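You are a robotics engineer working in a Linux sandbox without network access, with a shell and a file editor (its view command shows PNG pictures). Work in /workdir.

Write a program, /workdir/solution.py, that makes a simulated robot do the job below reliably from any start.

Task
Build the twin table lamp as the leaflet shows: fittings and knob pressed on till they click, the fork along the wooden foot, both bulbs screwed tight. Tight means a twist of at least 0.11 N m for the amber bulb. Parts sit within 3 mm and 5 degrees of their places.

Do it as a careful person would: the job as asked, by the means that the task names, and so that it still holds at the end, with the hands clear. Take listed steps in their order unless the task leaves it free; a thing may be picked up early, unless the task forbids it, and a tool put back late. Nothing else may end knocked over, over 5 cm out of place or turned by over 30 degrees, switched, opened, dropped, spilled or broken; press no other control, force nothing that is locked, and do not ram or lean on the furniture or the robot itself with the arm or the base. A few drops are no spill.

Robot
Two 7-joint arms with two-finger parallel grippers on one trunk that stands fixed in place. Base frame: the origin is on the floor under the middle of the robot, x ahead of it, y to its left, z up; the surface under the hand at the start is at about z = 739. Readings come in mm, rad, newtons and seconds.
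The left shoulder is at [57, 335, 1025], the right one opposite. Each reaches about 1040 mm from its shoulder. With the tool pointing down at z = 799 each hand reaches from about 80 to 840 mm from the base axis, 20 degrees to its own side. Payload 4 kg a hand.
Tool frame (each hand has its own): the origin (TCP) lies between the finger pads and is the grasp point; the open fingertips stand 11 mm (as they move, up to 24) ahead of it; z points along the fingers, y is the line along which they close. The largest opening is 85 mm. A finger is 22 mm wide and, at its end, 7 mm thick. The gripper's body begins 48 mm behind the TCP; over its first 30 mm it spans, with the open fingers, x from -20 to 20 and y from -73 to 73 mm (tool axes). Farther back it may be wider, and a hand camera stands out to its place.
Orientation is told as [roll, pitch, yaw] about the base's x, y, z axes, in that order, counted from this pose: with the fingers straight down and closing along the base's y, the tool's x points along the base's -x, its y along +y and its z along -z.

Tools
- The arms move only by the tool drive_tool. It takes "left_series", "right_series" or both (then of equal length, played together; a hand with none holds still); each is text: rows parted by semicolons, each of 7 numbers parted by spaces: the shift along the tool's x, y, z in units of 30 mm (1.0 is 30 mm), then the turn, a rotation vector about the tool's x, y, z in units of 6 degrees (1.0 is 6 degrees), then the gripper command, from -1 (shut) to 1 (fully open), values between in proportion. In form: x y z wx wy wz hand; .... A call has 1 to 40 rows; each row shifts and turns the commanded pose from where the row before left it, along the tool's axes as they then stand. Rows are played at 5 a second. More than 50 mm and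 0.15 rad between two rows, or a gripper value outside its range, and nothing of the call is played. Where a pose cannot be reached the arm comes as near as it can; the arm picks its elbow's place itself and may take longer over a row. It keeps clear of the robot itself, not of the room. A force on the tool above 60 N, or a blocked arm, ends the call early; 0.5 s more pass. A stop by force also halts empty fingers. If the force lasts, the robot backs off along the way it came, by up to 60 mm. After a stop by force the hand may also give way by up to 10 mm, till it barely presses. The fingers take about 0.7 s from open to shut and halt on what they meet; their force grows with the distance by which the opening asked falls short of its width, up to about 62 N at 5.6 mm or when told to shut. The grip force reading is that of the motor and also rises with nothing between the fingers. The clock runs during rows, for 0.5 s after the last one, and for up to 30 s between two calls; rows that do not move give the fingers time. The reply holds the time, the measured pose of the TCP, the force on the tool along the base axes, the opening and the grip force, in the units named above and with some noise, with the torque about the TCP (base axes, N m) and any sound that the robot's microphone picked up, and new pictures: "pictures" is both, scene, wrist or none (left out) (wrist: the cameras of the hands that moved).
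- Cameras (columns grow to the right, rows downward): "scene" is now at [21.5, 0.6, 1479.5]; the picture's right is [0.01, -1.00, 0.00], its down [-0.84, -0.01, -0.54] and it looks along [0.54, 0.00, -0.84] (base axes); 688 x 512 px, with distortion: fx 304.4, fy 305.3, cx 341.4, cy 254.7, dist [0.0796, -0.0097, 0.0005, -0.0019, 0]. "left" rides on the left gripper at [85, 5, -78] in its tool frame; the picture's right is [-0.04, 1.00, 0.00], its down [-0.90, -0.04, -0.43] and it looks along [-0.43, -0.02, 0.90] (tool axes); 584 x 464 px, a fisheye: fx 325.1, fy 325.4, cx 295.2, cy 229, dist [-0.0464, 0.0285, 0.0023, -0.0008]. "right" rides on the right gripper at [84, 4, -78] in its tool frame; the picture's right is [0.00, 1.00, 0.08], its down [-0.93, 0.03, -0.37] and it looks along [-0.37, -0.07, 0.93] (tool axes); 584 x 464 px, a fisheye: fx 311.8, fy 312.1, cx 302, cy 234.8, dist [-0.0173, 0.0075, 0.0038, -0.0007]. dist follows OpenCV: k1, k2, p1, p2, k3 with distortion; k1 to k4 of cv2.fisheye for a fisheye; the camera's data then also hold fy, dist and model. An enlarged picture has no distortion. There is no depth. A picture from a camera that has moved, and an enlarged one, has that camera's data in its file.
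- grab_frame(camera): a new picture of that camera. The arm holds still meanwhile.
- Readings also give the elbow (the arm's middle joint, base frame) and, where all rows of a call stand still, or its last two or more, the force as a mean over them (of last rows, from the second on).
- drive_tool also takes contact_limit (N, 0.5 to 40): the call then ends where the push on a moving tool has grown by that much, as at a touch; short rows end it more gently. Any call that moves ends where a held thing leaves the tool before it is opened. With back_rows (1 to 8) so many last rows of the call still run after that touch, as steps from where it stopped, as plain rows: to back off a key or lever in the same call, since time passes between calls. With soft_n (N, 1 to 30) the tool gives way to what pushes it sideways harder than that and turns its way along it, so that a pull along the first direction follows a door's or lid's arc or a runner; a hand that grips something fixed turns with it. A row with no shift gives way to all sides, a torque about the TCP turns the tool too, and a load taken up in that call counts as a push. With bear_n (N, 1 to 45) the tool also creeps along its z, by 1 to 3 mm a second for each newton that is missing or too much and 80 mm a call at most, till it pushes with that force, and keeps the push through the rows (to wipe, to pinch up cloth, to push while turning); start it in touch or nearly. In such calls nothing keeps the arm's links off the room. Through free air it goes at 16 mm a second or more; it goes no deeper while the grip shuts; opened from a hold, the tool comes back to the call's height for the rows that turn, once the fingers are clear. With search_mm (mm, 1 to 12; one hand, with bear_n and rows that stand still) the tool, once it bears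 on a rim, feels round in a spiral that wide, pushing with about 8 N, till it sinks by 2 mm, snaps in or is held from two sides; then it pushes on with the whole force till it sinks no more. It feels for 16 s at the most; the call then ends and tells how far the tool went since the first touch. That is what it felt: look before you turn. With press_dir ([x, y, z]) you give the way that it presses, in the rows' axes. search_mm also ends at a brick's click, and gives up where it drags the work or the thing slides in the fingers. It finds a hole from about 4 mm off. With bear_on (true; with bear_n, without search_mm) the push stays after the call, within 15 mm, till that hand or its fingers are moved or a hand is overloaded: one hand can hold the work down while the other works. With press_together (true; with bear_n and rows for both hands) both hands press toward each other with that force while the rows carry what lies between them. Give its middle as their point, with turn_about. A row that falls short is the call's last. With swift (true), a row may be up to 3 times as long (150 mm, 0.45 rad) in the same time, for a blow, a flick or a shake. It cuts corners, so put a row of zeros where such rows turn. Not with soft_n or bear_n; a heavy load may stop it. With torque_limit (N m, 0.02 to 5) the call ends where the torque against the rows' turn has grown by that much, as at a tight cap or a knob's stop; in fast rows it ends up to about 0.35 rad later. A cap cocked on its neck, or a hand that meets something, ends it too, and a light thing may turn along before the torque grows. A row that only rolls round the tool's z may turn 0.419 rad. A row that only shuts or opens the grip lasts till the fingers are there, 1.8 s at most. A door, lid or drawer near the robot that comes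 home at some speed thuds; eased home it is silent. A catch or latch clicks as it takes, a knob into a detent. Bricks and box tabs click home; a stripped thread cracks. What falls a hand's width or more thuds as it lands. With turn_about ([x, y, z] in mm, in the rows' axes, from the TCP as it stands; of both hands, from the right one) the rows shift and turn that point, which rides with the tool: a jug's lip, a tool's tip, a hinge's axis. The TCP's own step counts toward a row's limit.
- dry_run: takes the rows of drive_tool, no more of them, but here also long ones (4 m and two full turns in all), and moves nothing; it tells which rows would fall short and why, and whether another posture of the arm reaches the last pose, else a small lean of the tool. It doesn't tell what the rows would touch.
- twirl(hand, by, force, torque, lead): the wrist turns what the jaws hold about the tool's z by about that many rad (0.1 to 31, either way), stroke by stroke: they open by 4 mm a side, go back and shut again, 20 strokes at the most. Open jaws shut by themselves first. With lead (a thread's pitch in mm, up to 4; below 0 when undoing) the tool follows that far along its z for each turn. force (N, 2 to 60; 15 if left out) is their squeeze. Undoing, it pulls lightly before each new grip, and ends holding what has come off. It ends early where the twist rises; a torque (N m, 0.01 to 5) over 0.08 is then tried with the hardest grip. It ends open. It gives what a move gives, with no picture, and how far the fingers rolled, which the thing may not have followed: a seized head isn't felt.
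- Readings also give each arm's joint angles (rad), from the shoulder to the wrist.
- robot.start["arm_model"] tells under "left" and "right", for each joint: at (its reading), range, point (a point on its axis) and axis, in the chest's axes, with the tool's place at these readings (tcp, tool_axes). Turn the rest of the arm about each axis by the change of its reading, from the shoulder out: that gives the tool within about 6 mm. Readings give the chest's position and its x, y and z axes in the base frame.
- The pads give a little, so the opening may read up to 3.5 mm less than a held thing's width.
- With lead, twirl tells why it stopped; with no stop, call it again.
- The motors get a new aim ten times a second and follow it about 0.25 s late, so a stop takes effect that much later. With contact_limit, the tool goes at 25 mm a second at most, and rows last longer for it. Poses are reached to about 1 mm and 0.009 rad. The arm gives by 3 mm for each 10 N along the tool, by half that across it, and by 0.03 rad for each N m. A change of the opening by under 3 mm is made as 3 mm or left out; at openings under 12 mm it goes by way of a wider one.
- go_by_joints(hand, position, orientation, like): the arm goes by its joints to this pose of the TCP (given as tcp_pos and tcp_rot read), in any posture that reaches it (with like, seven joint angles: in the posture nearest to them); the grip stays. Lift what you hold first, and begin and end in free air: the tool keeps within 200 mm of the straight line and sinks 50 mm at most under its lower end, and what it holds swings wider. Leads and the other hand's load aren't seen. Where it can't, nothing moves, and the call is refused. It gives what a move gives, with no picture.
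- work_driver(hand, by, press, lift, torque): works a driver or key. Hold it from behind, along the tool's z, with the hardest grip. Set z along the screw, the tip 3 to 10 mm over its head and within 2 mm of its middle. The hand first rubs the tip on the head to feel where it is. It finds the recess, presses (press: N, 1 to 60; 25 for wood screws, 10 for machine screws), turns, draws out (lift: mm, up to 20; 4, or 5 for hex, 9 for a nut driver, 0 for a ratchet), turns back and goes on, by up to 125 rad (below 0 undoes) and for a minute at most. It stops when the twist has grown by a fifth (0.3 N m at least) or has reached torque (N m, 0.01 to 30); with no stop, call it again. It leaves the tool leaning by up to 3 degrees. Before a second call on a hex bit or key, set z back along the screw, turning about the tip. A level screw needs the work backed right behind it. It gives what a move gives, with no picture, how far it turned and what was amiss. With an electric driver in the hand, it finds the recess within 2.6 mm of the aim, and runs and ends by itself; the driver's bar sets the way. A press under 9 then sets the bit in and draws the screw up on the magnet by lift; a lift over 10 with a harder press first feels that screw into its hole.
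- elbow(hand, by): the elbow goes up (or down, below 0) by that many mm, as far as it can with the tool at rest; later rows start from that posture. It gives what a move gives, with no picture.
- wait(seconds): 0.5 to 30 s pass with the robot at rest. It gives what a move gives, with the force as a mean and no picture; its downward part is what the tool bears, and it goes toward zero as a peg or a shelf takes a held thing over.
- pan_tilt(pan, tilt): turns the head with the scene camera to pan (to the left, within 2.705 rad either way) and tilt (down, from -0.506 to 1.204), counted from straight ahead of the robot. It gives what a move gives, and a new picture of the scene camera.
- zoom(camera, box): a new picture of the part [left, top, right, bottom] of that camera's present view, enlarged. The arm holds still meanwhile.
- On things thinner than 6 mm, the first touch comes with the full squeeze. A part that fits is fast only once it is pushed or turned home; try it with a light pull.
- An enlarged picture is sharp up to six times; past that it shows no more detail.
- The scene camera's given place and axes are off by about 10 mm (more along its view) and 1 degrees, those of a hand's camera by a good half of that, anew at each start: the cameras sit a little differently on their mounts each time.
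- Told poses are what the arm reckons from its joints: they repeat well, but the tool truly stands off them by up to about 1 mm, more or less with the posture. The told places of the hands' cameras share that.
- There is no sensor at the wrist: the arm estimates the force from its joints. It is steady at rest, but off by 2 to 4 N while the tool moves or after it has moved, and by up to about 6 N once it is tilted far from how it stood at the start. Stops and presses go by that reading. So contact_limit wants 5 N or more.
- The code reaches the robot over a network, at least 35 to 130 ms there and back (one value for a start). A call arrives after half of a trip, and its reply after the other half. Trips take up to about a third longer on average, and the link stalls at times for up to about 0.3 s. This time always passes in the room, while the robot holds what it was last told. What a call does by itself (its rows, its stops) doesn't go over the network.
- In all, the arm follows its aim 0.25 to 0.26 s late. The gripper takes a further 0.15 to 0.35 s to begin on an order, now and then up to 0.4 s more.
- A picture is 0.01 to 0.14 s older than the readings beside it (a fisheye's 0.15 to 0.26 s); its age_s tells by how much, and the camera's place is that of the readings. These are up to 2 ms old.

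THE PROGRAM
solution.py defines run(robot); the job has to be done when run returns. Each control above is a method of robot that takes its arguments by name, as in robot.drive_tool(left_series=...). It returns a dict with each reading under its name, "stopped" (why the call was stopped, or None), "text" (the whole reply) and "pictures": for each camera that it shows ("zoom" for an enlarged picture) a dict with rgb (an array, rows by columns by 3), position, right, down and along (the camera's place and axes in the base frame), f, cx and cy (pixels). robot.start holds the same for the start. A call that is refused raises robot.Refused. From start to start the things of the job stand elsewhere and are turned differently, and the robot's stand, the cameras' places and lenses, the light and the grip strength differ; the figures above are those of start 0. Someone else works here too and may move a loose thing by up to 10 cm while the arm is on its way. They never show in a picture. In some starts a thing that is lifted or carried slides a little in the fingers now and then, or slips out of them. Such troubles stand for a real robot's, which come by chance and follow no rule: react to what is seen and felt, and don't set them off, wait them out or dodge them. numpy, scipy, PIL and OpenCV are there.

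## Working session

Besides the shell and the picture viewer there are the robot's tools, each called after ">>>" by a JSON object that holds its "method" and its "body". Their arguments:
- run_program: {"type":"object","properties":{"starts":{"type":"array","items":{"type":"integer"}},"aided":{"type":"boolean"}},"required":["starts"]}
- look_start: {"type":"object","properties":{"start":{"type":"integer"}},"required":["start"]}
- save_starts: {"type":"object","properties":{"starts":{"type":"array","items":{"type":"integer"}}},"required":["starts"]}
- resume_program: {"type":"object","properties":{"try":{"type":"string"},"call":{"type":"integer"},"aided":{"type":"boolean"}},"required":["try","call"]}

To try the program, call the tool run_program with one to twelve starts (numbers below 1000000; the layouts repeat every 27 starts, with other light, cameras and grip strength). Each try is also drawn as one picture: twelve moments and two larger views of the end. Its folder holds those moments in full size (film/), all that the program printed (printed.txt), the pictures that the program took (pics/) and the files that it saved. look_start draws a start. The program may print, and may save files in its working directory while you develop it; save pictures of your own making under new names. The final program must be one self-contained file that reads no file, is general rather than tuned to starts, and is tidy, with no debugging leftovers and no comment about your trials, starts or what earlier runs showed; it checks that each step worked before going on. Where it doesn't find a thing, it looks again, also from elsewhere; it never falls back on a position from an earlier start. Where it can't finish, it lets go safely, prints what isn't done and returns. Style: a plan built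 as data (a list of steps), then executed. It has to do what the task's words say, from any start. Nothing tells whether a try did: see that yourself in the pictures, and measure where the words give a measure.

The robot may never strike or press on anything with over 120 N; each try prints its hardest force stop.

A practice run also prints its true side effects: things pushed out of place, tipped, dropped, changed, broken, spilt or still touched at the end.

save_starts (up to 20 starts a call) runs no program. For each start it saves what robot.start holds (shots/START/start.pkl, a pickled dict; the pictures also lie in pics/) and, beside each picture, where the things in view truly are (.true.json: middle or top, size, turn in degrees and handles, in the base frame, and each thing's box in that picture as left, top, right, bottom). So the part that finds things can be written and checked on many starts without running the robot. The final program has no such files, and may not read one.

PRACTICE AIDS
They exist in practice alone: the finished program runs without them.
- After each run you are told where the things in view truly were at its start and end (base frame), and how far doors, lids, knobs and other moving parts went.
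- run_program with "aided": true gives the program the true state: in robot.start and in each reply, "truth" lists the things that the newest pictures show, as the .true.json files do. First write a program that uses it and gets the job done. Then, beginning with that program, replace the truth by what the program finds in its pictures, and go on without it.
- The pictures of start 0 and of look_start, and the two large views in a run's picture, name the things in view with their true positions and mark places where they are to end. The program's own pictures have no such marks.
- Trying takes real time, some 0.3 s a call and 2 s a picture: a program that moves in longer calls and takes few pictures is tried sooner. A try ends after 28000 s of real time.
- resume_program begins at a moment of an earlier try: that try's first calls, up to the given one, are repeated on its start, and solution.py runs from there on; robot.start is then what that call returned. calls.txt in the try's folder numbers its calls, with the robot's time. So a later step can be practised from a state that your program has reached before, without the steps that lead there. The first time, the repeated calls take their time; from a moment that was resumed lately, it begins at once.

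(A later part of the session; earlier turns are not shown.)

```bash
cd /workdir && wc -l src/*.py && cat tools/build.sh && cat exp/res.py exp/e16.py
```

```text
    19 src/00_head.py
    30 src/05_plan.py
    81 src/10_geometry.py
   202 src/20_solids.py
    62 src/25_parts.py
   130 src/30_view.py
   125 src/40_fit.py
   115 src/45_search.py
    68 src/47_calibrate.py
    50 src/50_hand.py
   233 src/60_robot.py
   249 src/65_bench.py
   253 src/70_planner.py
   582 src/80_builder.py
  2199 total
cd /workdir; cat src/*.py > solution.py; for f in "$@"; do cat exp/$f.py >> solution.py; done; python3 -c "import ast;ast.parse(open('/workdir/solution.py').read())"


import glob
def restore(robot,run,call):
    s=pickle.load(open('/workdir/shots/0/start.pkl','rb'))
    robot.start.update({k:s[k] for k in ('arm_model','chest position','chest axes') if k not in robot.start})
    robot.start['pictures']={h:robot.grab_frame(camera=h)['pictures'][h] for h in ('left','right')}
    b=Builder(robot);run='/workdir/runs/'+run
    old=lambda pre:[pickle.load(open(f,'rb')) for n,f in sorted((int(f.split('/'+pre)[-1][:-4]),f) for f in glob.glob(f'{run}/{pre}*.pkl')) if n<=call]
    V=old('v');bb=old('bench')[-1];d=[v for v in V if v['camera']=='scene'][-1]
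    for a in b.rig.arms:
        v=[v for v in V if v['camera']==a.hand][-1];a.lens.fix,a.lens.table_tint=v['fix'],np.r_[v['tint'],4.8][:3];a.asked_gap=a.gap
    b.rig.lens.fix,b.rig.lens.table_tint=d['head'][0],np.r_[d['head'][1],4.8][:3]
    B=Bench(d['lamp']['foot'][1],bb['scale']);B.table=bb['table']
    B.lamp={k:Part(kind,B.shapes[kind],p) for k,(kind,p) in d['lamp'].items()}
    B.loose=[Part(kind,B.shapes[kind],p) for kind,p in bb['loose'] if any(st.kind==kind and st.name not in B.lamp for st in PLAN)]
    B.corner=np.array([200,-700,B.table+2.5]);free=(np.arange(64)+0.5)>bb['heights'][...,None]
    B.clutter=(ndimage.distance_transform_edt(free).astype(np.float32)-0.5)*5
    b.bench,b.planner=B,Planner(b.rig,B);return b

def run(robot):
    b=restore(robot,'036_start112',391);B=b.bench
    def tr(s):
        r=robot.grab_frame(camera='scene')
        print(s,[(t['name'],t['centre'],t['tilt']) for t in r['truth'] if 'stem' in t['name']],b.rig.clicked)
    b.clear_hands();tr('start')
    print(b.carry_out(PLAN[1]),b.doubts);b.clear_hands();tr('end')
```

```bash
cd /workdir && cat src/00_head.py src/05_plan.py src/80_builder.py
```

```text
"""Builds the twin table lamp: knob, stem, fork, cap, two holders, two bulbs, two shades.

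Lengths are in mm, angles in rad, forces in N. Poses are 4 x 4 matrices in the base frame.
"""
import contextlib
import copy
import itertools
import re
from dataclasses import dataclass
from functools import cached_property, lru_cache

import cv2
import numpy as np
from numpy.linalg import inv as inverse
from scipy import ndimage
from scipy.optimize import least_squares
from scipy.spatial import ConvexHull
from scipy.spatial.transform import Rotation

# ---------------------------------------------------------------- the plan

@dataclass(frozen=True)
class Step:
    action: str         # the method of Builder that does the step
    name: str           # the part's name in the lamp; its last word is the part's kind
    onto: str = ""      # the part that takes it
    seat: tuple = ()    # where its bottom ends, in that part's frame
    depth: float = 0.0  # how far it goes down from the mouth of its seat

    @property
    def kind(self):
        return self.name.split()[-1]


PLAN = [
    Step("press_on", "knob", "foot", (58, -28, 35.3), 11.7),
    Step("press_on", "stem", "foot", (0, 12, 37), 20),
    Step("press_on", "fork", "stem", (0, 0, 60), 20),
    Step("press_on", "cap", "fork", (0, 0, 50), 11),
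    Step("press_on", "first holder", "fork", (62, 0, 54.3), 13.7),
    Step("press_on", "second holder", "fork", (-62, 0, 54.3), 13.7),
    Step("screw_in", "first bulb", "first holder", (0, 0, 32), 16),
    Step("screw_in", "second bulb", "second holder", (0, 0, 32), 16),
    Step("set_on", "first shade", "first holder", (0, 0, 17), 73),
    Step("set_on", "second shade", "second holder", (0, 0, 17), 73),
    Step("straighten", "fork"),
]


# ---------------------------------------------------------------- doing the steps

TABLE_GUESS = 739.0
STATIONS = [(440, 320, 0.1), (570, 330, 0.4), (720, 320, 0.45), (720, 80, 0.45), (570, 90, 0.4), (410, 80, 0.3)]
CIRCUIT = [(2.4, 0, 0), (1.2, 0.1, 0.45), (1.2, 0.1, -0.4), (0, 0.45, 0), (-1.2, 0.1, 0.4), (-1.2, 0.1, -0.45),
           (-2.4, 0.15, 0)]
ATTEMPTS = 8
NECK = 28.0              # the height on a bulb down to which the turning fingers reach
THREAD = (11.0, 21.0)    # a bulb is home after a turn that lies between these
SNUG, TIGHT = 0.06, 0.3  # twists in N m; the job asks for 0.11, and the arm feels them only roughly


class LampMoved(Trouble):
    """The lamp has been seen at a new place."""


class Builder:
    """Looks, takes the parts and fits them."""

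    def __init__(self, robot):
        self.rig = Rig(robot)
        self.bench = self.planner = None
        self.watchful = False  # whether the head's camera can make out the foot
        self.tight = False     # whether the present bulb has been tightened
        self.doubts = []

    # ---- moving and looking

    def travel(self, arm, pose):
        """Takes an arm to the pose through free air, with the other one parked unless it holds the lamp."""
        for other in self.rig.arms:
            if other is not arm and not other.hold:
                self.park(other)
        self.move(arm, pose)

    def park(self, arm):
        """Takes an arm out of the way; as long as it seems hemmed in, it feels its way up and out."""
        if length(arm.position - arm.parking[:3, 3]) > 15:
            way_out = [arm.pose, *arm.climb(arm.pose, arm.parking[2, 3] + 30 - arm.position[2]), arm.parking]
            for stage in arm.path(way_out, 70, 0.5):
                if not self.planner or self.planner.route(arm, arm.pose, arm.parking, arm.hold, 1.5):
                    break
                self.feel_along(arm, [stage])
            self.move(arm, arm.parking)
            arm.untwist()

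    def move(self, arm, pose):
        """Goes to the pose; where the way ends near the lamp it goes in slow stages, with an eye on that."""
        waypoints = self.planner.route(arm, arm.pose, pose, arm.hold, 1.5) if self.planner else [pose]
        if not waypoints:
            raise Trouble(f"the {arm.hand} arm has no clear way")
        wary = []
        while self.planner and waypoints and self.planner.is_near_lamp(arm, waypoints[-1]):
            wary.insert(0, waypoints.pop())
        arm.go(arm.pose, *waypoints, step=30 if arm.hold else 45)
        self.feel_along(arm, wary)

    def feel_along(self, arm, waypoints):
        for stage in arm.path([arm.pose, *waypoints], 70, 0.5):
            self.watch_lamp()
            if arm.feel(stage, limit=12, step=5):
                raise Trouble(f"the {arm.hand} hand met something on its way")

    def watch_lamp(self):
        """Sees by the head's camera whether someone has moved the lamp."""
        foot = self.bench.lamp["foot"]
        pose, merit = self.bench.spot_foot(self.rig.look(foot.middle, foot.shape.radius + STRAY))
        if self.watchful and merit > CREDIBLE and length((pose - foot.pose)[:3, 3]) > 6:
            self.bench.move_lamp(pose @ inverse(foot.pose))
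            raise LampMoved("the lamp has been moved")

    def tour(self, arm, poses):
        """Wide pictures from as many of the poses as the arm can get to."""
        arm.asked_gap, views = WIDEST, []
        for pose in poses:
            if np.isfinite(arm.strain(pose)) and (not self.planner or self.planner.is_roomy(arm, pose)):
                self.travel(arm, pose)
                views.append(arm.look_wide())
        return views

    def look_over_table(self, outward):
        return [view for arm in self.rig.arms for view in self.tour(arm, [
            tool_pose([x, arm.side * (y + outward), TABLE_GUESS + 300], arm.side * np.pi, (0, -lean))
            for x, y, lean in STATIONS])]

    def look_round(self, arm, point, distance):
        """Pictures of a point from all sides: the circuit lists the hand's roll and its outward and sideways lean."""
        bearing = heading(point - arm.shoulder)
        out, sideways = ring(bearing + np.array([0, np.pi / 2]))
        turns = [tool_pose([0, 0, 0], bearing + np.pi + roll, out * aside - sideways * ahead)
                 for roll, ahead, aside in CIRCUIT]
        poses = [shift(point - apply(turned @ arm.mount, Z * distance)) @ turned for turned in turns]
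        return self.tour(arm, [arm.raised(pose, max(pose[2, 3], TABLE_GUESS + 155)) for pose in poses])

    def get_bearings(self, outward):
        """Finds the foot, calibrates both hand cameras on it, and takes stock."""
        views, shape = self.look_over_table(outward), SHAPES["foot"].scaled(0.97)
        learn_table_colour(views, TABLE_GUESS)
        rough, merit = rough_foot(shape, Volume(views, TABLE_GUESS))
        if merit < CREDIBLE:
            raise Trouble("the foot is not to be seen")
        for arm in self.rig.arms[::-1]:
            views += self.look_round(arm, apply(rough, shape.middle), 260)
            arm.go(arm.raised(arm.pose, TABLE_GUESS + 260))
        found = calibrate(shape, rough, views)
        if found is None:
            raise Trouble("the pictures of the foot disagree")
        bench = Bench(found[0], 0.97 * found[1])
        bench.update(Volume(views, bench.table), PLAN[0])
        self.calibrate_head(bench)
        self.bench, self.planner = bench, Planner(self.rig, bench)

    def calibrate_head(self, bench):
        """Makes the head's camera see the foot where the hands' cameras see it."""
        self.clear_hands()
        foot = bench.lamp["foot"]
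        view = self.rig.look(foot.middle, foot.shape.radius + STRAY)
        learn_table_colour([view], bench.table)
        seen, merit = apparent_pose(foot.shape, bench.spot_foot(view)[0], view)
        view.lens.fix = inverse(view.told) @ foot.pose @ inverse(seen) @ view.pose
        self.watchful = merit > CREDIBLE

    def take_stock(self, step, outward):
        views = self.look_over_table(outward)
        for arm in self.rig.arms[::-1]:
            views += self.look_round(arm, np.array([560, arm.side * (100 + outward), self.bench.table]), 380)
        self.bench.update(Volume(views, self.bench.table), step)

    def sight(self, arm, part, guess):
        """A part's pose, measured from near by."""
        view = arm.look(apply(guess, part.shape.middle), part.shape.radius + 12)
        pose, merit = part.locate(guess, [view], self.bench.things(part), 1.5 if part.kind == "fork" else 0.3)
        if merit < CREDIBLE:
            raise Trouble(f"the {part.kind} is not where it was")
        return pose

    def sight_load(self, arm):
        """Measures how the part sits in the fingers; returns how far that is from what was thought."""
        hold, tool = arm.hold, arm.pose
        shape, thought = hold.part.shape, tool @ hold.held
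        pose, merit = hold.locate(tool, arm.look(apply(thought, shape.middle), shape.radius + 10))
        if merit < CREDIBLE:
            raise Trouble(f"the {hold.part.kind} does not show in the fingers as it should")
        hold.held = inverse(tool) @ pose
        return length(pose[:3, 3] - thought[:3, 3])

    def sight_seat(self, arm, step, views):
        """Adds a picture of the step's seat to the views; returns the seat's pose by all of them."""
        owner = self.bench.lamp[step.onto]
        views.append(arm.look(self.mouth(step), 40))
        if arm.hold:
            views[-1].screens.append((arm.hold.part.shape, arm.pose @ arm.hold.held))
        swivel = 0.06 * (owner.kind == "fork")
        guesses = swivelled(owner.shape, owner.pose, Z, sorted({-swivel, 0, swivel}, key=abs))
        screens = self.bench.things(owner, *self.bench.loose)
        pose, merit = locate(owner.shape, guesses, views, freedom(4, 4, 0.7, 0, 0, swivel / 2), screens, span=8)
        if merit < CREDIBLE:
            self.watch_lamp()
            raise Trouble(f"the {step.onto} is not where it was")
        return self.bench.seat(step, pose)

    def sight_lamp(self):
        """Measures from above how foot and fork stand."""
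        self.clear_hands()
        middle = self.bench.lamp["fork"].middle
        arm = min(self.rig.arms, key=lambda arm: abs(length(arm.shoulder - middle) - 580))
        bearing = heading(middle - arm.shoulder)
        turned = tool_pose([0, 0, 0], bearing + np.pi, -0.4 * ring(np.array(bearing + np.pi / 2)))
        arm.asked_gap = WIDEST
        self.travel(arm, arm.raised(shift(middle - apply(turned @ arm.mount, Z * 290)) @ turned, middle[2] + 185))
        if not self.bench.follow_lamp([arm.look(middle, 170)]):
            raise Trouble("the lamp is not where it was")

    def mouth(self, step):
        return self.bench.seat(step)[:3, 3] + Z * min(step.depth, 15)

    # ---- taking and putting down

    def take(self, way):
        """Closes the fingers on a part."""
        arm, hold, part = way.arm, way.hold, way.hold.part
        arm.asked_gap = hold.opening
        self.planner.missed.append(way.pick)
        self.travel(arm, hover(arm, way.pick))
        pose = self.sight(arm, part, way.pick @ hold.held)
        arm.go(backed(hold.tool(pose), LIFT))
        pose = self.sight(arm, part, pose)
        if arm.feel(hold.tool(pose)):
            raise Trouble(f"the fingers met something on their way to the {part.kind}")
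        arm.settle(hold.tool(pose))
        centred = hold.held[1, 3]
        hold.held = inverse(arm.pose) @ pose
        hold.held[1, 3] = centred
        arm.open_to(0)
        if abs(arm.gap - hold.width) > 4:
            arm.open_to(hold.opening)
            raise Trouble(f"the fingers did not close on the {part.kind}")
        arm.hold = hold
        self.planner.missed.pop()

    def take_up(self, way):
        self.take(way)
        way.arm.go(shift(Z * LIFT) @ way.arm.pose, step=10)
        self.sight_load(way.arm)

    def let_go(self, arm):
        arm.open_to(arm.hold.opening)
        self.back_off(arm)

    @staticmethod
    def back_off(arm):
        arm.go(backed(arm.pose, LIFT), hover(arm, arm.pose), step=15)

    def placing(self, arm, goals, lift, most_lean):
        """The tool's best pose for putting what it holds at one of the goals, or None."""
        for way in self.planner.placings(Way(0, arm, arm.hold, arm.pose), goals, lift, most_lean)[:10]:
            route = self.planner.route(arm, arm.pose, shift(Z * lift) @ way.place, arm.hold, 1.5)
            if route and arm.can_follow([*route, way.place]):
                return way.place
        return None

    def put_down(self, arm):
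        """Puts the held part on a free spot of the table, as near to upright as it goes, or else straight down."""
        tools = (self.placing(arm, goals, LIFT, 1.25) for goals in self.bench.resting_poses(arm.hold.part))
        tool = next((tool for tool in tools if tool is not None), None)
        if tool is not None:
            self.planner.missed.append(tool)
            self.travel(arm, shift(Z * LIFT) @ tool)
            self.planner.missed.pop()
        part = arm.hold.part
        height = part.shape.lowest(arm.pose @ arm.hold.held) - self.bench.table
        for stage in arm.line(arm.pose, shift(-Z * (height + 2)) @ arm.pose, 70, 1):
            if arm.feel(stage, limit=5):
                break
        part.pose = self.bench.at_rest(part, arm.pose @ arm.hold.held)
        if tool is None:
            self.planner.missed.append(arm.pose)
        self.let_go(arm)

    def make_room(self):
        """Moves a loose part that bars the lamp's way toward the robot; tells whether it could."""
        ahead = 40 * unit(self.bench.homeward)
        parts = [part for part in self.bench.loose if self.bench.lamp_gap(part.middle - ahead) < part.shape.radius]
        way = self.planner.detour({part: self.planner.picks(part) for part in parts})
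        if way:
            self.take_up(way)
            self.put_down(way.arm)
        return bool(way)

    def shift_lamp(self, crowded=()):
        """Slides the lamp to where the hands have more room and reach; tells whether it could."""
        self.clear_hands()
        by = self.bench.better_stand(crowded)
        way = by is not None and self.planner.first_feasible(self.planner.slides(by))
        if not way:
            return False
        self.take(way)
        arm, start, lift = way.arm, way.arm.pose, 5 if way.hold.part.kind == "foot" else 1.5
        for offset in (Z * lift, Z * lift + by, by):
            if arm.feel(shift(offset) @ start, limit=25):
                break
        self.bench.move_lamp(shift((arm.position - start[:3, 3]) * [1, 1, 0]))
        self.let_go(arm)
        if self.bench.crown:
            self.sight_lamp()
        return True

    def seated_poses(self, step, seat):
        """The poses that the part may have in its seat."""
        along_foot = heading(self.bench.lamp["foot"].pose[:3, 0]) + np.array([0, np.pi])
        return [shift(seat[:3, 3]) @ turn(Z * yaw) for yaw in (along_foot if step.kind == "fork" else ROUND)]

    def entry(self, step):
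        """The goals of a step, the height from which the part comes down, and how far the tool may lean."""
        return (self.seated_poses(step, self.bench.seat(step)), step.depth * self.bench.scale + 10,
< truncated lines 325-328 >
...put down better first."""
        for bearable in (14, 25, np.inf, np.inf, np.inf):
            parts = [part for part in self.bench.loose if part.kind == step.kind]
            if not parts:
                raise Trouble(f"no {step.kind} is to be seen")
            self.clear_hands()
            picks = {part: self.planner.picks(part) for part in parts}
            direct = self.planner.transfer(by_cost(sum(picks.values(), [])), *self.entry(step))
            detour = self.planner.detour(picks) if not direct or direct.cost > bearable else None
            way = detour if detour and (not direct or detour.cost < direct.cost - 10) else direct
            if way:
                crowded = way.cost > bearable and self.bench.crowds(way.hold.part, 45)
            else:
                crowded = any(self.bench.crowds(part, 110) for part in parts)
            if (crowded or not direct and length(self.bench.homeward) > 170) and self.shift_lamp(parts):
                continue
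            if not way:
                break
            self.take_up(way)
            if way is direct:
                return way.arm
            self.put_down(way.arm)
        raise Trouble(f"no hand can take the {step.kind} to its seat")

    # ---- fitting

    def line_up(self, arm, step):
        """Brings the held part right over the mouth of its seat; returns the seat's measured pose."""
        goals, lift, most_lean = self.entry(step)
        tool = self.placing(arm, goals, lift, most_lean + 0.15)
        if tool is None:
            raise Trouble(f"the {step.kind} cannot get to its seat as it is held")
        self.travel(arm, self.planner.vantage(arm, shift(Z * lift) @ tool, self.mouth(step)))
        self.sight_load(arm)
        views = []
        seat = self.sight_seat(arm, step, views)
        for _ in range(3):
            arm.go(self.over_seat(arm, step, seat, lift), step=20)
            if self.sight_load(arm) < 1.5:
                break
        seat = self.sight_seat(arm, step, views)
        arm.go(self.over_seat(arm, step, seat, lift - 6))
        arm.settle(self.over_seat(arm, step, seat, lift - 6))
        return seat

    def over_seat(self, arm, step, seat, height):
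        """The nearest pose of the tool at which the held part stands upright over the seat."""
        now = arm.pose @ arm.hold.held
        goal = shift(seat[:3, 3] - now[:3, 3]) @ turn(swing(now[:3, 2], Z), now[:3, 3]) @ now
        if step.kind == "fork":
            goal = max(self.seated_poses(step, seat), key=lambda pose: pose[:3, 0] @ now[:3, 0])
        return shift(Z * height) @ arm.hold.tool(goal)

    @staticmethod
    def left_to_go(arm, seat):
        return (arm.pose @ arm.hold.held)[2, 3] - seat[2, 3]

    def lower(self, arm, seat):
        """Lowers the held part and tells whether it touched. A fork is kept along the foot: its click may lock it."""
        is_fork = arm.hold.part.kind == "fork"
        for height in (7, -8) if is_fork else (-8,):
            touched = arm.feel(shift(Z * (height - self.left_to_go(arm, seat))) @ arm.pose, limit=6)
            if is_fork and not self.rig.clicked:
                self.sight_load(arm)
                self.turn_along_foot(arm, arm.pose @ arm.hold.held)
            if touched:
                return True
        return False

    def turn_along_foot(self, arm, pose):
        """Turns the hand about the axis of a fork in this pose, till that lies along the foot."""
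        twist = self.bench.twist(pose)
        if abs(twist) > np.radians(1):
            arm.feel(turn(-Z * twist, pose[:3, 3]) @ arm.pose, limit=25)

    def enter(self, arm, step, within):
        """Leads the held part into its seat till it is within so many mm of home; returns the seat's pose."""
        for _ in range(4):
            try:
                seat = self.line_up(arm, step)
                touched = self.lower(arm, seat)
                if not self.rig.clicked:
                    self.watch_lamp()
                for force, options in ((20 if step.action == "press_on" else 9, {}), (9, {"search_mm": 3})):
                    if within < self.left_to_go(arm, seat) < 25:
                        arm.bear(force, **options)
                        arm.bear(1)
                if self.rig.clicked or touched and self.left_to_go(arm, seat) < within:
                    return seat
            except LampMoved as moved:
                print(f"{step.name}: {moved}")
            rise = max(step.depth + 10 - self.left_to_go(arm, self.bench.seat(step)), 0)
            arm.feel(shift(Z * rise) @ arm.pose, limit=25)
        raise Trouble(f"the {step.kind} does not go into its seat")

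    def leave_in_seat(self, arm, step, seat):
        """Lets the part go and sees that it stays; returns the pose in which it is seen."""
        part = self.bench.lamp[step.name] = arm.hold.part
        self.bench.loose = [other for other in self.bench.loose if other is not part]
        part.pose = shift(Z * max(self.left_to_go(arm, seat), 0)) @ seat
        self.let_go(arm)
        pose, merit = self.bench.in_seat(step, seat, [arm.look(part.middle, part.shape.radius + 12)])
        if merit < CREDIBLE:
            raise Trouble(f"the {step.name} does not show in its seat")
        part.pose[:3, :3] = pose[:3, :3]
        return pose

    def press(self, arm, forces):
        """Pushes down harder and harder till there is a click, then eases off."""
        for force in forces:
            if not self.rig.clicked:
                arm.bear(force)
        arm.bear(1)

    def press_on(self, step, other_end=False):
        """Presses a part into its seat till it clicks: as it is held, and if need be with the shut fingertips."""
        if step.kind == "cap" and step.name in self.bench.lamp and not self.rig.clicked:
            self.take_off(step)
        if step.name not in self.bench.lamp:
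            arm, self.rig.clicked = self.fetch(step), False
            seat = self.enter(arm, step, step.depth * self.bench.scale - 3)
            self.press(arm, (14, 22))
            self.leave_in_seat(arm, step, seat)
        part = self.bench.lamp[step.name]
        if not self.rig.clicked:
            if step.kind == "fork" and abs(self.bench.twist(part.pose)) > np.radians(1.5):
                self.straighten(step)
            self.press_with_fingertips(step)
        part.pose[2, 3] = self.bench.seat(step)[2, 3]
        if not self.rig.clicked and step.kind == "stem" and not other_end:  # its two ends look alike
            part.pose = turn(X * np.pi, part.middle) @ part.pose
            self.bench.loose.append(self.bench.lamp.pop(step.name))
            self.press_on(step, other_end=True)
        elif not self.rig.clicked:
            self.doubts.append(f"the {step.name} sits home, but no click was heard")

    def take_off(self, step):
        """Puts a part that may sit cocked back on the table, unless it withstands a light pull."""
        way = self.planner.first_feasible(self.planner.picks(self.bench.lamp[step.name]))
        if way:
            self.take(way)
            start = way.arm.pose
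            if way.arm.feel(shift(Z * LIFT) @ start, limit=7):
                way.arm.feel(start, limit=25)
            else:
                self.bench.loose.append(self.bench.lamp.pop(step.name))
            self.clear_hands()

    def press_with_fingertips(self, step):
        part, home = self.bench.lamp[step.name], self.bench.seat(step)[2, 3]
        self.clear_hands()
        way = self.planner.first_feasible(self.planner.from_above(part, part.shape.top, 0, (0, 0.15, 0.3)))
        if not way:
            raise Trouble(f"no hand can press on the {step.name}")
        if not self.come_down(way, part, gap=0, beyond=10 + part.pose[2, 3] - home):
            raise Trouble(f"the fingers did not meet the {step.name}")
        self.press(way.arm, (25, 35, 45, 54))
        proud = (way.arm.pose @ way.hold.held)[2, 3] - home
        self.back_off(way.arm)
        if not self.rig.clicked and abs(proud) > 2 + PAD_HALF_WIDTH * angle(way.pick[:3, 2], -Z):
            raise Trouble(f"the {step.name} has not clicked home")

    def come_down(self, way, guide, gap, beyond=0):
        """Lowers a hand on to the lamp, aiming by the guide; tells whether it touched something."""
        arm, way.arm.asked_gap = way.arm, gap
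        self.travel(arm, hover(arm, way.pick))
        tool = shift((self.sight(arm, guide, guide.pose) - guide.pose)[:3, 3]) @ way.pick
        arm.go(shift(Z * 30) @ tool)
        arm.settle(shift(Z * 30) @ tool)
        touched = arm.feel(shift(-Z * beyond) @ tool)
        self.watch_lamp()
        return touched

    def set_on(self, step):
        """Sets a shade over its bulb; it is down on the holder's brim if its top is right over the holder."""
        def is_askew(pose, seat):
            return length((apply(pose, 2 * self.bench.shapes[step.kind].middle) - seat[:3, 3])[:2]) > 4

        if step.name in self.bench.lamp and is_askew(self.bench.lamp[step.name].pose, self.bench.seat(step)):
            self.bench.loose.append(self.bench.lamp.pop(step.name))
        if step.name not in self.bench.lamp:
            arm = self.fetch(step)
            seat = self.enter(arm, step, 6)
            if is_askew(self.leave_in_seat(arm, step, seat), seat):
                raise Trouble(f"the {step.name} does not sit on its holder")

    def screw_in(self, step):
        """Stands a bulb in its socket and turns it tight, while the other hand keeps the holder from turning along."""
        if step.name not in self.bench.lamp:
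            self.ways_to_turn(step)
            arm = self.fetch(step)
            self.leave_in_seat(arm, step, self.enter(arm, step, 11 * self.bench.scale))
        if not self.tight:
            self.turn_bulb(step, *self.ways_to_turn(step))
            self.sight_lamp()
        if not self.tight:
            raise Trouble(f"the {step.name} does not get tight")

    def turn_bulb(self, step, steadying, turning):
        arm, bulb = turning.arm, turning.hold.part
        self.take(steadying)
        if self.come_down(turning, self.bench.lamp[step.onto], turning.hold.opening):
            raise Trouble(f"the fingers met something on their way to the {step.name}")
        self.tight = self.run_down(arm) and self.tighten(arm)
        bulb.pose = self.bench.seat(step)
        arm.open_to(turning.hold.opening)
        self.back_off(arm)
        arm.unwind()

    def ways_to_turn(self, step):
        """How one hand can steady the holder from the side, camera down, and the other can turn the bulb from above."""
        bench, planner = self.bench, self.planner
        for _ in range(8):
            self.clear_hands()
            bulb = bench.lamp.get(step.name) or Part(step.kind, bench.shapes[step.kind], bench.seat(step))
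            turns = planner.from_above(bulb, NECK * bench.scale, 40)
            pinches = [way for way in planner.picks(bench.lamp[step.onto], [BRIM], (-70, 70)) if way.pick[2, 0] < 0]
            pairs = [(planner.first_feasible([way for way in pinches if way.arm is arm]),
                      planner.first_feasible([way for way in turns if way.arm is not arm])) for arm in self.rig.arms]
            if any(map(all, pairs)):
                return min(filter(all, pairs), key=lambda pair: pair[0].cost + pair[1].cost)
            if not self.shift_lamp() and not self.make_room():
                break
        raise Trouble(f"the two hands cannot get at the {step.name}")

    @staticmethod
    def run_down(arm):
        """Turns a bulb gently and tells whether it got home; one that jams on the way is cocked, and is undone."""
        rolled = 0.0
        for torque in (SNUG, SNUG, 2 * SNUG, 3 * SNUG):
            rolled += arm.twirl(THREAD[1] - rolled, 10, torque)[0]
            if rolled > THREAD[0]:
                return True
        arm.twirl(-THREAD[1], 25, 2 * TIGHT)
        return False

    @staticmethod
    def tighten(arm):
        """Twists a snug bulb till it gives no more; tells whether it came to that."""
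        twists = (arm.twirl(1.5, 25, TIGHT) for _ in range(8))
        return any(resisted and rolled < 0.08 for rolled, resisted in twists)

    def straighten(self, step):
        """Sees whether the fork lies along the foot, and turns it if not: by a shade, once these are on."""
        fork = self.bench.lamp[step.name]
        shades = [part for part in self.bench.crown if part.kind == "shade"]
        for allowed in np.radians([3, 3.5, 4.5] if shades else [1.5, 2, 2.5, 3]):
            self.sight_lamp()
            if abs(self.bench.twist(fork.pose)) < allowed:
                return
            self.clear_hands()
            way = self.planner.first_feasible(by_cost(sum(map(self.planner.picks, shades or [fork]), [])))
            if way:
                self.take(way)
                self.turn_along_foot(way.arm, fork.pose)
                self.let_go(way.arm)
        raise Trouble("the fork does not lie along the foot")

    # ---- the whole job

    def clear_hands(self):
        """Puts down whatever is held and takes both hands out of the way."""
        for arm in sorted(self.rig.arms, key=lambda arm: (bool(arm.hold), arm.position[2])):
            if arm.hold and arm.hold.part in self.bench.lamp.values():
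                self.let_go(arm)
            elif arm.hold:
                self.put_down(arm)
            elif self.planner and not self.planner.is_roomy(arm, arm.pose):
                with contextlib.suppress(Trouble):
                    self.back_off(arm)
            self.park(arm)

    def carry_out(self, step):
        """Does a step; after trouble it clears the hands, looks over the table anew and tries again."""
        self.rig.clicked = self.tight = False
        for attempt in range(ATTEMPTS):
            outward = (0, 0, 200, -60)[attempt % 4]
            try:
                if self.bench and attempt:
                    with contextlib.suppress(LampMoved):
                        self.watch_lamp()
                self.clear_hands()
                if not self.bench:
                    self.get_bearings(outward)
                elif attempt:
                    self.take_stock(step, outward)
                getattr(self, step.action)(step)
                return True
            except (Trouble, ValueError, cv2.error) as trouble:  # the last two come of pictures that show too little
                print(f"{step.name}: {trouble}")
        return False


def run(robot):
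    builder = Builder(robot)
    for arm in builder.rig.arms:
        arm.unwind()
    undone = list(itertools.dropwhile(builder.carry_out, PLAN))
    try:
        builder.clear_hands()
    except Trouble as trouble:
        builder.doubts.append(f"the hands are not clear, since {trouble}")
    faults = [f"{step.action} {step.name}" for step in undone] + builder.doubts
    print("Not done: " + "; ".join(faults) if faults else "The lamp is built.")
```

```bash
cd /workdir && cat src/50_hand.py src/60_robot.py
```

```text
# ---------------------------------------------------------------- the hand's shape

WIDEST = 85.0


def fingertip(gap):
    """How far the fingertips stand ahead of the TCP: each finger swings on a 57.5 mm link."""
    return np.sqrt(57.5 ** 2 - (gap / 2 - 5.7) ** 2) - 33.5


def link(side, start, end, width, thickness):
    """A bar of the finger linkage between two (y, z) points of the tool frame."""
    start, end = (np.array([0, side * y, z]) for y, z in (start, end))
    return Box("black", (width, thickness, length(end - start) + thickness),
               shift((start + end) / 2) @ turn(swing(Z, end - start)), thickness / 2.01)


@lru_cache(maxsize=None)
def finger_shape(gap):
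    y, z = gap / 2, fingertip(gap)
    crank = np.arcsin(36.8 / 57.5) - np.arcsin((y - 5.7) / 57.5) - 0.117
    knuckle = (30.6 + 31.7 * np.cos(crank), -83.5 + 31.7 * np.sin(crank))
    return Shape(*(solid for side in (-1, 1) for solid in (
        Box("black", (22, 7.5, 38), shift([0, side * (y + 3.75), z - 19])),
        Box("black", (16, 8, 38), shift([0, side * (y + 10), z - 24]), 2),
        link(side, (y + 7.5, z - 44), (y + 25.5, z - 51), 20, 12),
        link(side, (y + 7.5, z - 44.5), (13.2, -77.5), 39, 12),
        link(side, (y + 25.5, z - 51), knuckle, 27, 12),
        link(side, (30.6, -83.5), knuckle, 22, 14))))


PALM = Shape(
    Box("black", (30, 46, 30), shift([0, 0, -63]), 3),
    Box("black", (40, 76, 40), shift([0, 0, -85]), 5),
    rod("black", 39, -150, -98),
    Box("black", (36, 36, 36), shift([88, 0, -94]) @ turn(Y * -0.44), 3),
    Box("black", (50, 16, 26), shift([58, 0, -113]), 3),
    Box("black", (26, 36, 44), shift([-42, 0, -101]), 3),
    Box("pale", (50, 96, 40), shift([58, 0, -153]), 5),
    rod("pale", 44, -260, -150),
    rod("pale", 65, -370, -260))


@lru_cache(maxsize=None)
def hand_points(gap):
    """Points all over the hand; the palm and wrist are taken a little larger than they are."""
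    points, normals, _ = PALM.skin(14)
    return np.vstack([finger_shape(gap).skin(9)[0], points + 4 * normals])


# ---------------------------------------------------------------- the robot

DOWN = np.diag([-1.0, 1.0, -1.0, 1.0])
PITCH = 2.8  # of the bulbs' thread


class Trouble(Exception):
    """A step did not go as it should."""


def tool_pose(position, yaw, lean=(0, 0)):
    return shift(position) @ turn([lean[0], lean[1], 0]) @ turn(Z * yaw) @ DOWN


def zoom_box(picture, rays):
    """The box, in a camera's plain picture, that holds the rays (given in the camera's axes)."""
    matrix = np.array([[picture["f"], 0, picture["cx"]], [0, picture.get("fy", picture["f"]), picture["cy"]], Z])
    project = cv2.fisheye.projectPoints if picture.get("model") == "fisheye" else cv2.projectPoints
    bending = np.array(picture.get("dist", np.zeros(4)), float)
    pixels = project(np.array(rays, float)[:, None], np.zeros(3), np.zeros(3), matrix, bending)[0][:, 0]
    size = np.array(picture["rgb"].shape[1::-1])
    low = np.clip(pixels.min(0), 0, size - 40)
    return [round(float(v)) for v in (*low, *np.clip(pixels.max(0), low + 40, size))]


def cone(point, radius):
    """Four rays that graze a ball about the point, which is given in a camera's axes."""
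    return [point + sign * radius * unit(np.cross(point, axis)) for axis in (X, Y) for sign in (-1, 1)]


class Arm:
    """One arm with its gripper and its camera."""

    def __init__(self, rig, hand):
        self.rig, self.hand, self.side = rig, hand, 1 if hand == "left" else -1
        start = rig.robot.start
        model = start["arm_model"][hand]
        shoulder, elbow, wrist = np.array(model["point"])[[1, 3, 5]]
        self.shoulder = np.array(start["chest position"]) + shoulder @ np.array(start["chest axes"])
        self.upper, self.fore, self.last = length(elbow - shoulder), length(wrist - elbow), length(model["tcp"] - wrist)
        self.lens, self.plain = Lens(), start["pictures"][hand]
        self.told_mount = inverse(self.pose) @ told_pose(self.plain)
        self.reach = self.upper + self.fore - 8
        self.parking = tool_pose([470, self.side * 560, 1020], self.side * np.pi)
        self.asked_gap, self.hold = WIDEST, None

    def reading(self, name):
        return np.array(self.rig.readings[f"{self.hand}_{name}"], float)

    @property
    def pose(self):
        axes = Rotation.from_euler("xyz", self.reading("tcp_rot")).as_matrix()
        return frame(*axes.T, self.reading("tcp_pos")) @ DOWN

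    @property
    def position(self):
        return self.reading("tcp_pos")

    @property
    def gap(self):
        return float(self.reading("finger_gap"))

    @property
    def mount(self):
        """The camera's true pose in the tool frame."""
        return self.told_mount @ self.lens.fix

    def wrist(self, pose):
        return pose[:3, 3] - self.last * pose[:3, 2]

    def easy_yaw(self, pose):
        """The yaw at which the last joint is in the middle of its range."""
        return heading(self.wrist(pose) - self.shoulder) + self.side * np.pi

    def coordinates(self, pose):
        """Position, yaw and lean of a pose, with the yaw on the branch that the last joint can take."""
        lean, middle = swing(-Z, pose[:3, 2]), self.easy_yaw(pose)
        return np.array([*pose[:3, 3], middle + wrap(heading(-(turn(-lean) @ pose)[:3, 0]) - middle), *lean[:2]])

    def reaches(self, pose):
        """Whether the wrist is in reach and clear of the trunk and the other arm."""
        wrist = self.wrist(pose)
        return 290 < length(wrist - self.shoulder) < self.reach and wrist[0] > 220 and self.side * wrist[1] > -230

    def strain(self, pose):
        """How awkward a pose is: 0 if it is easy, infinite if the joints cannot take it."""
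        if not self.reaches(pose):
            return np.inf
        span = self.wrist(pose) - self.shoulder
        far, out = length(span), unit(span)
        along = (self.upper ** 2 - self.fore ** 2 + far ** 2) / (2 * far)
        elbow = out * along + unit(Z - out * out[2]) * np.sqrt(self.upper ** 2 - along ** 2)
        forearm = unit(span - elbow)
        inward = np.cross(forearm, pose[:3, 2]) @ unit(np.cross(Z, out))
        roll = abs(self.coordinates(pose)[3] - self.easy_yaw(pose))
        if roll > 2.6 or angle(forearm, pose[:3, 2]) > 1.95 or elbow[:2] @ unit(span[:2]) < 25:
            return np.inf
        return max(0, far - self.reach + 50) / 25 + max(0, roll - 1.8) + 0.1 * roll + 4 * max(0, 0.4 - inward)

    def raised(self, pose, height):
        """The pose at another height, drawn toward the shoulder as far as the arm's length demands."""
        pose = shift(Z * (height - pose[2, 3])) @ pose
        span = self.wrist(pose) - self.shoulder
        excess = length(span[:2]) - np.sqrt(max((self.reach - 12) ** 2 - span[2] ** 2, 0))
        return shift(-unit(span * [1, 1, 0]) * max(excess, 0)) @ pose

    def climb(self, pose, rise):
        """Waypoints that lead up from the pose, as steeply as the arm's length allows."""
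        stages = [self.raised(pose, pose[2, 3] + height) for height in spaced(0, rise, 50)[1:] if rise > 5]
        return [stage for stage, above in zip(stages, stages[1:]) if length((above - pose)[:2, 3]) > 1] + stages[-1:]

    def line(self, start, end, step, swivel, eased=False):
        """Poses from start (left out) to end, at most step and swivel apart."""
        a, b = self.coordinates(start), self.coordinates(end)
        if length(rotation_vector(inverse(start) @ end)) < 0.1:
            b[3] = a[3] + wrap(b[3] - a[3])
        span = max(length((b - a)[:3]) / step, (abs(b - a)[3] + length((b - a)[4:])) / swivel, 1e-3)
        count = int(np.ceil(span)) + (2 if eased and span > 0.3 else 0)
        pace = np.minimum(np.minimum(np.arange(1, count + 1), np.arange(count, 0, -1)), 3 if eased else 1)
        return [tool_pose(c[:3], c[3], c[4:]) for c in a + np.outer(np.cumsum(pace) / pace.sum(), b - a)]

    def path(self, waypoints, step, swivel, eased=False):
        return [pose for a, b in zip(waypoints, waypoints[1:]) for pose in self.line(a, b, step, swivel, eased)]

    def series(self, poses):
        """The rows that take the tool from where it is through the poses."""
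        steps = [inverse(a) @ b for a, b in zip([self.pose, *poses], poses)]
        grip = np.clip(2 * self.asked_gap / WIDEST - 1, -1, 1)
        rows = [[*step[:3, 3] / 30, *np.degrees(rotation_vector(step)) / 6, grip] for step in steps]
        return {f"{self.hand}_series": "; ".join(" ".join(f"{v:.5f}" for v in row) for row in rows)}

    def can_follow(self, waypoints):
        try:
            reply = self.rig.call("dry_run", **self.series(self.path([self.pose, *waypoints], 300, 0.7)))
        except Trouble:
            return False
        return "fall short" not in reply["text"]

    def drive(self, poses, **options):
        reply = self.rig.call("drive_tool", **self.series(poses), **options)
        if self.hold and ("left the tool" in (reply["stopped"] or "") or self.gap < self.hold.width / 2):
            kind, self.hold = self.hold.part.kind, None
            raise Trouble(f"the {kind} slipped out of the fingers")
        return reply

    def go(self, *waypoints, step=40):
        """Moves through free air, in straight lines through the waypoints."""
        poses = self.path([self.pose, *waypoints], step, 0.125, True) + [waypoints[-1]]
        for chunk in np.array_split(np.array(poses), (len(poses) + 39) // 40):
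            stopped = self.drive(list(chunk))["stopped"]
            off = inverse(self.pose) @ chunk[-1]
            if stopped or length(off[:3, 3]) > 9 or length(rotation_vector(off)) > 0.024:
                raise Trouble(f"the {self.hand} arm stopped short: {stopped or 'out of reach'}")

    def feel(self, pose, limit=8, step=3):
        """Moves slowly to the pose; tells whether a touch ended the move."""
        return bool(self.drive(self.line(self.pose, pose, step, 0.03, True)[:40], contact_limit=limit)["stopped"])

    def bear(self, force, **options):
        """Pushes straight down; past 45 N the arm's springiness adds the rest."""
        self.drive([self.pose] * 6, bear_n=min(force, 45), press_dir=(-self.pose[2, :3]).tolist(), **options)
        if force > 45 and not self.rig.clicked:
            self.drive([shift(-Z * depth) @ self.pose for depth in spaced(0, 0.35 * (force - 45), 0.7)])

    def settle(self, pose):
        """Takes out what a move has left over."""
        for _ in range(2):
            off = pose[:3, 3] - self.position
            if length(off) > 1.0:
                self.go(shift(off - 0.3 * unit(off)) @ self.pose)

    def unwind(self):
        """Rolls the last joint away from the end of its range."""
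        joint = self.reading("joint angles")[6]
        by = self.side * (np.clip(joint, -1.8, 1.8) - joint)
        if abs(by) > 0.05:
            self.drive([self.pose @ turn(Z * roll) for roll in spaced(0, by, 0.14)[1:]])

    def untwist(self):
        """Goes back to the elbow-up posture if the shoulder or the wrist has flipped over."""
        joints = self.reading("joint angles")
        if max(abs(joints[[0, 2, 4]])) > 1.5 or min(joints[[1, 5]]) < 0:
            self.rig.call("go_by_joints", hand=self.hand, position=self.position.tolist(),
                          orientation=self.reading("tcp_rot").tolist(), like=[-0.5 * self.side, 0.4, 0, 1.4, 0, 1.3, 0])

    def twirl(self, by, squeeze, torque):
        """Turns the bulb between the fingers; returns how far they rolled and whether the torque was reached."""
        lead = PITCH if by > 0 else -PITCH
        reply = self.rig.call("twirl", hand=self.hand, by=by, force=squeeze, torque=torque, lead=lead)
        return reply["fingers rolled"], "twist" in (reply["stopped"] or "")

    def open_to(self, gap):
        self.asked_gap, self.hold = min(gap, WIDEST), None
        self.drive([self.pose] * 3)

    def look(self, point, radius):
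        """An enlarged picture of a ball about the point."""
        return self.picture(cone(apply(inverse(self.pose @ self.mount), point), radius))

    def look_wide(self):
        return self.picture(cone(Z - 0.05 * Y, 0.878))

    def picture(self, rays):
        reply = self.rig.call("zoom", camera=self.hand, box=zoom_box(self.plain, rays))
        fingers = [(finger_shape(round(arm.gap)), arm.pose) for arm in self.rig.arms if arm is self or arm.hold]
        return View(reply["pictures"]["zoom"], self.lens, fingers)


class Rig:
    """The robot, with its newest readings and whether it has heard a part click home."""

    def __init__(self, robot):
        self.robot, self.readings = robot, dict(robot.start)
        self.clicked = False
        self.arms = [Arm(self, "left"), Arm(self, "right")]
        self.lens, self.plain = Lens(), self.call("pan_tilt", pan=0, tilt=0.95)["pictures"]["scene"]

    def look(self, point, radius):
        """An enlarged picture of a ball about the point, by the head's camera."""
        box = zoom_box(self.plain, cone(apply(inverse(told_pose(self.plain)), point), radius))
        hands = [(shape, arm.pose) for arm in self.arms for shape in (PALM, finger_shape(round(arm.gap)))]
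        return View(self.call("zoom", camera="scene", box=box)["pictures"]["zoom"], self.lens, hands)

    def call(self, name, **arguments):
        try:
            reply = getattr(self.robot, name)(**arguments)
        except self.robot.Refused as refusal:
            raise Trouble(f"{name} was refused: {refusal}") from refusal
        self.readings.update(reply)
        self.clicked |= bool(re.search(r"heard:.*snap", reply["text"]))
        return reply
```

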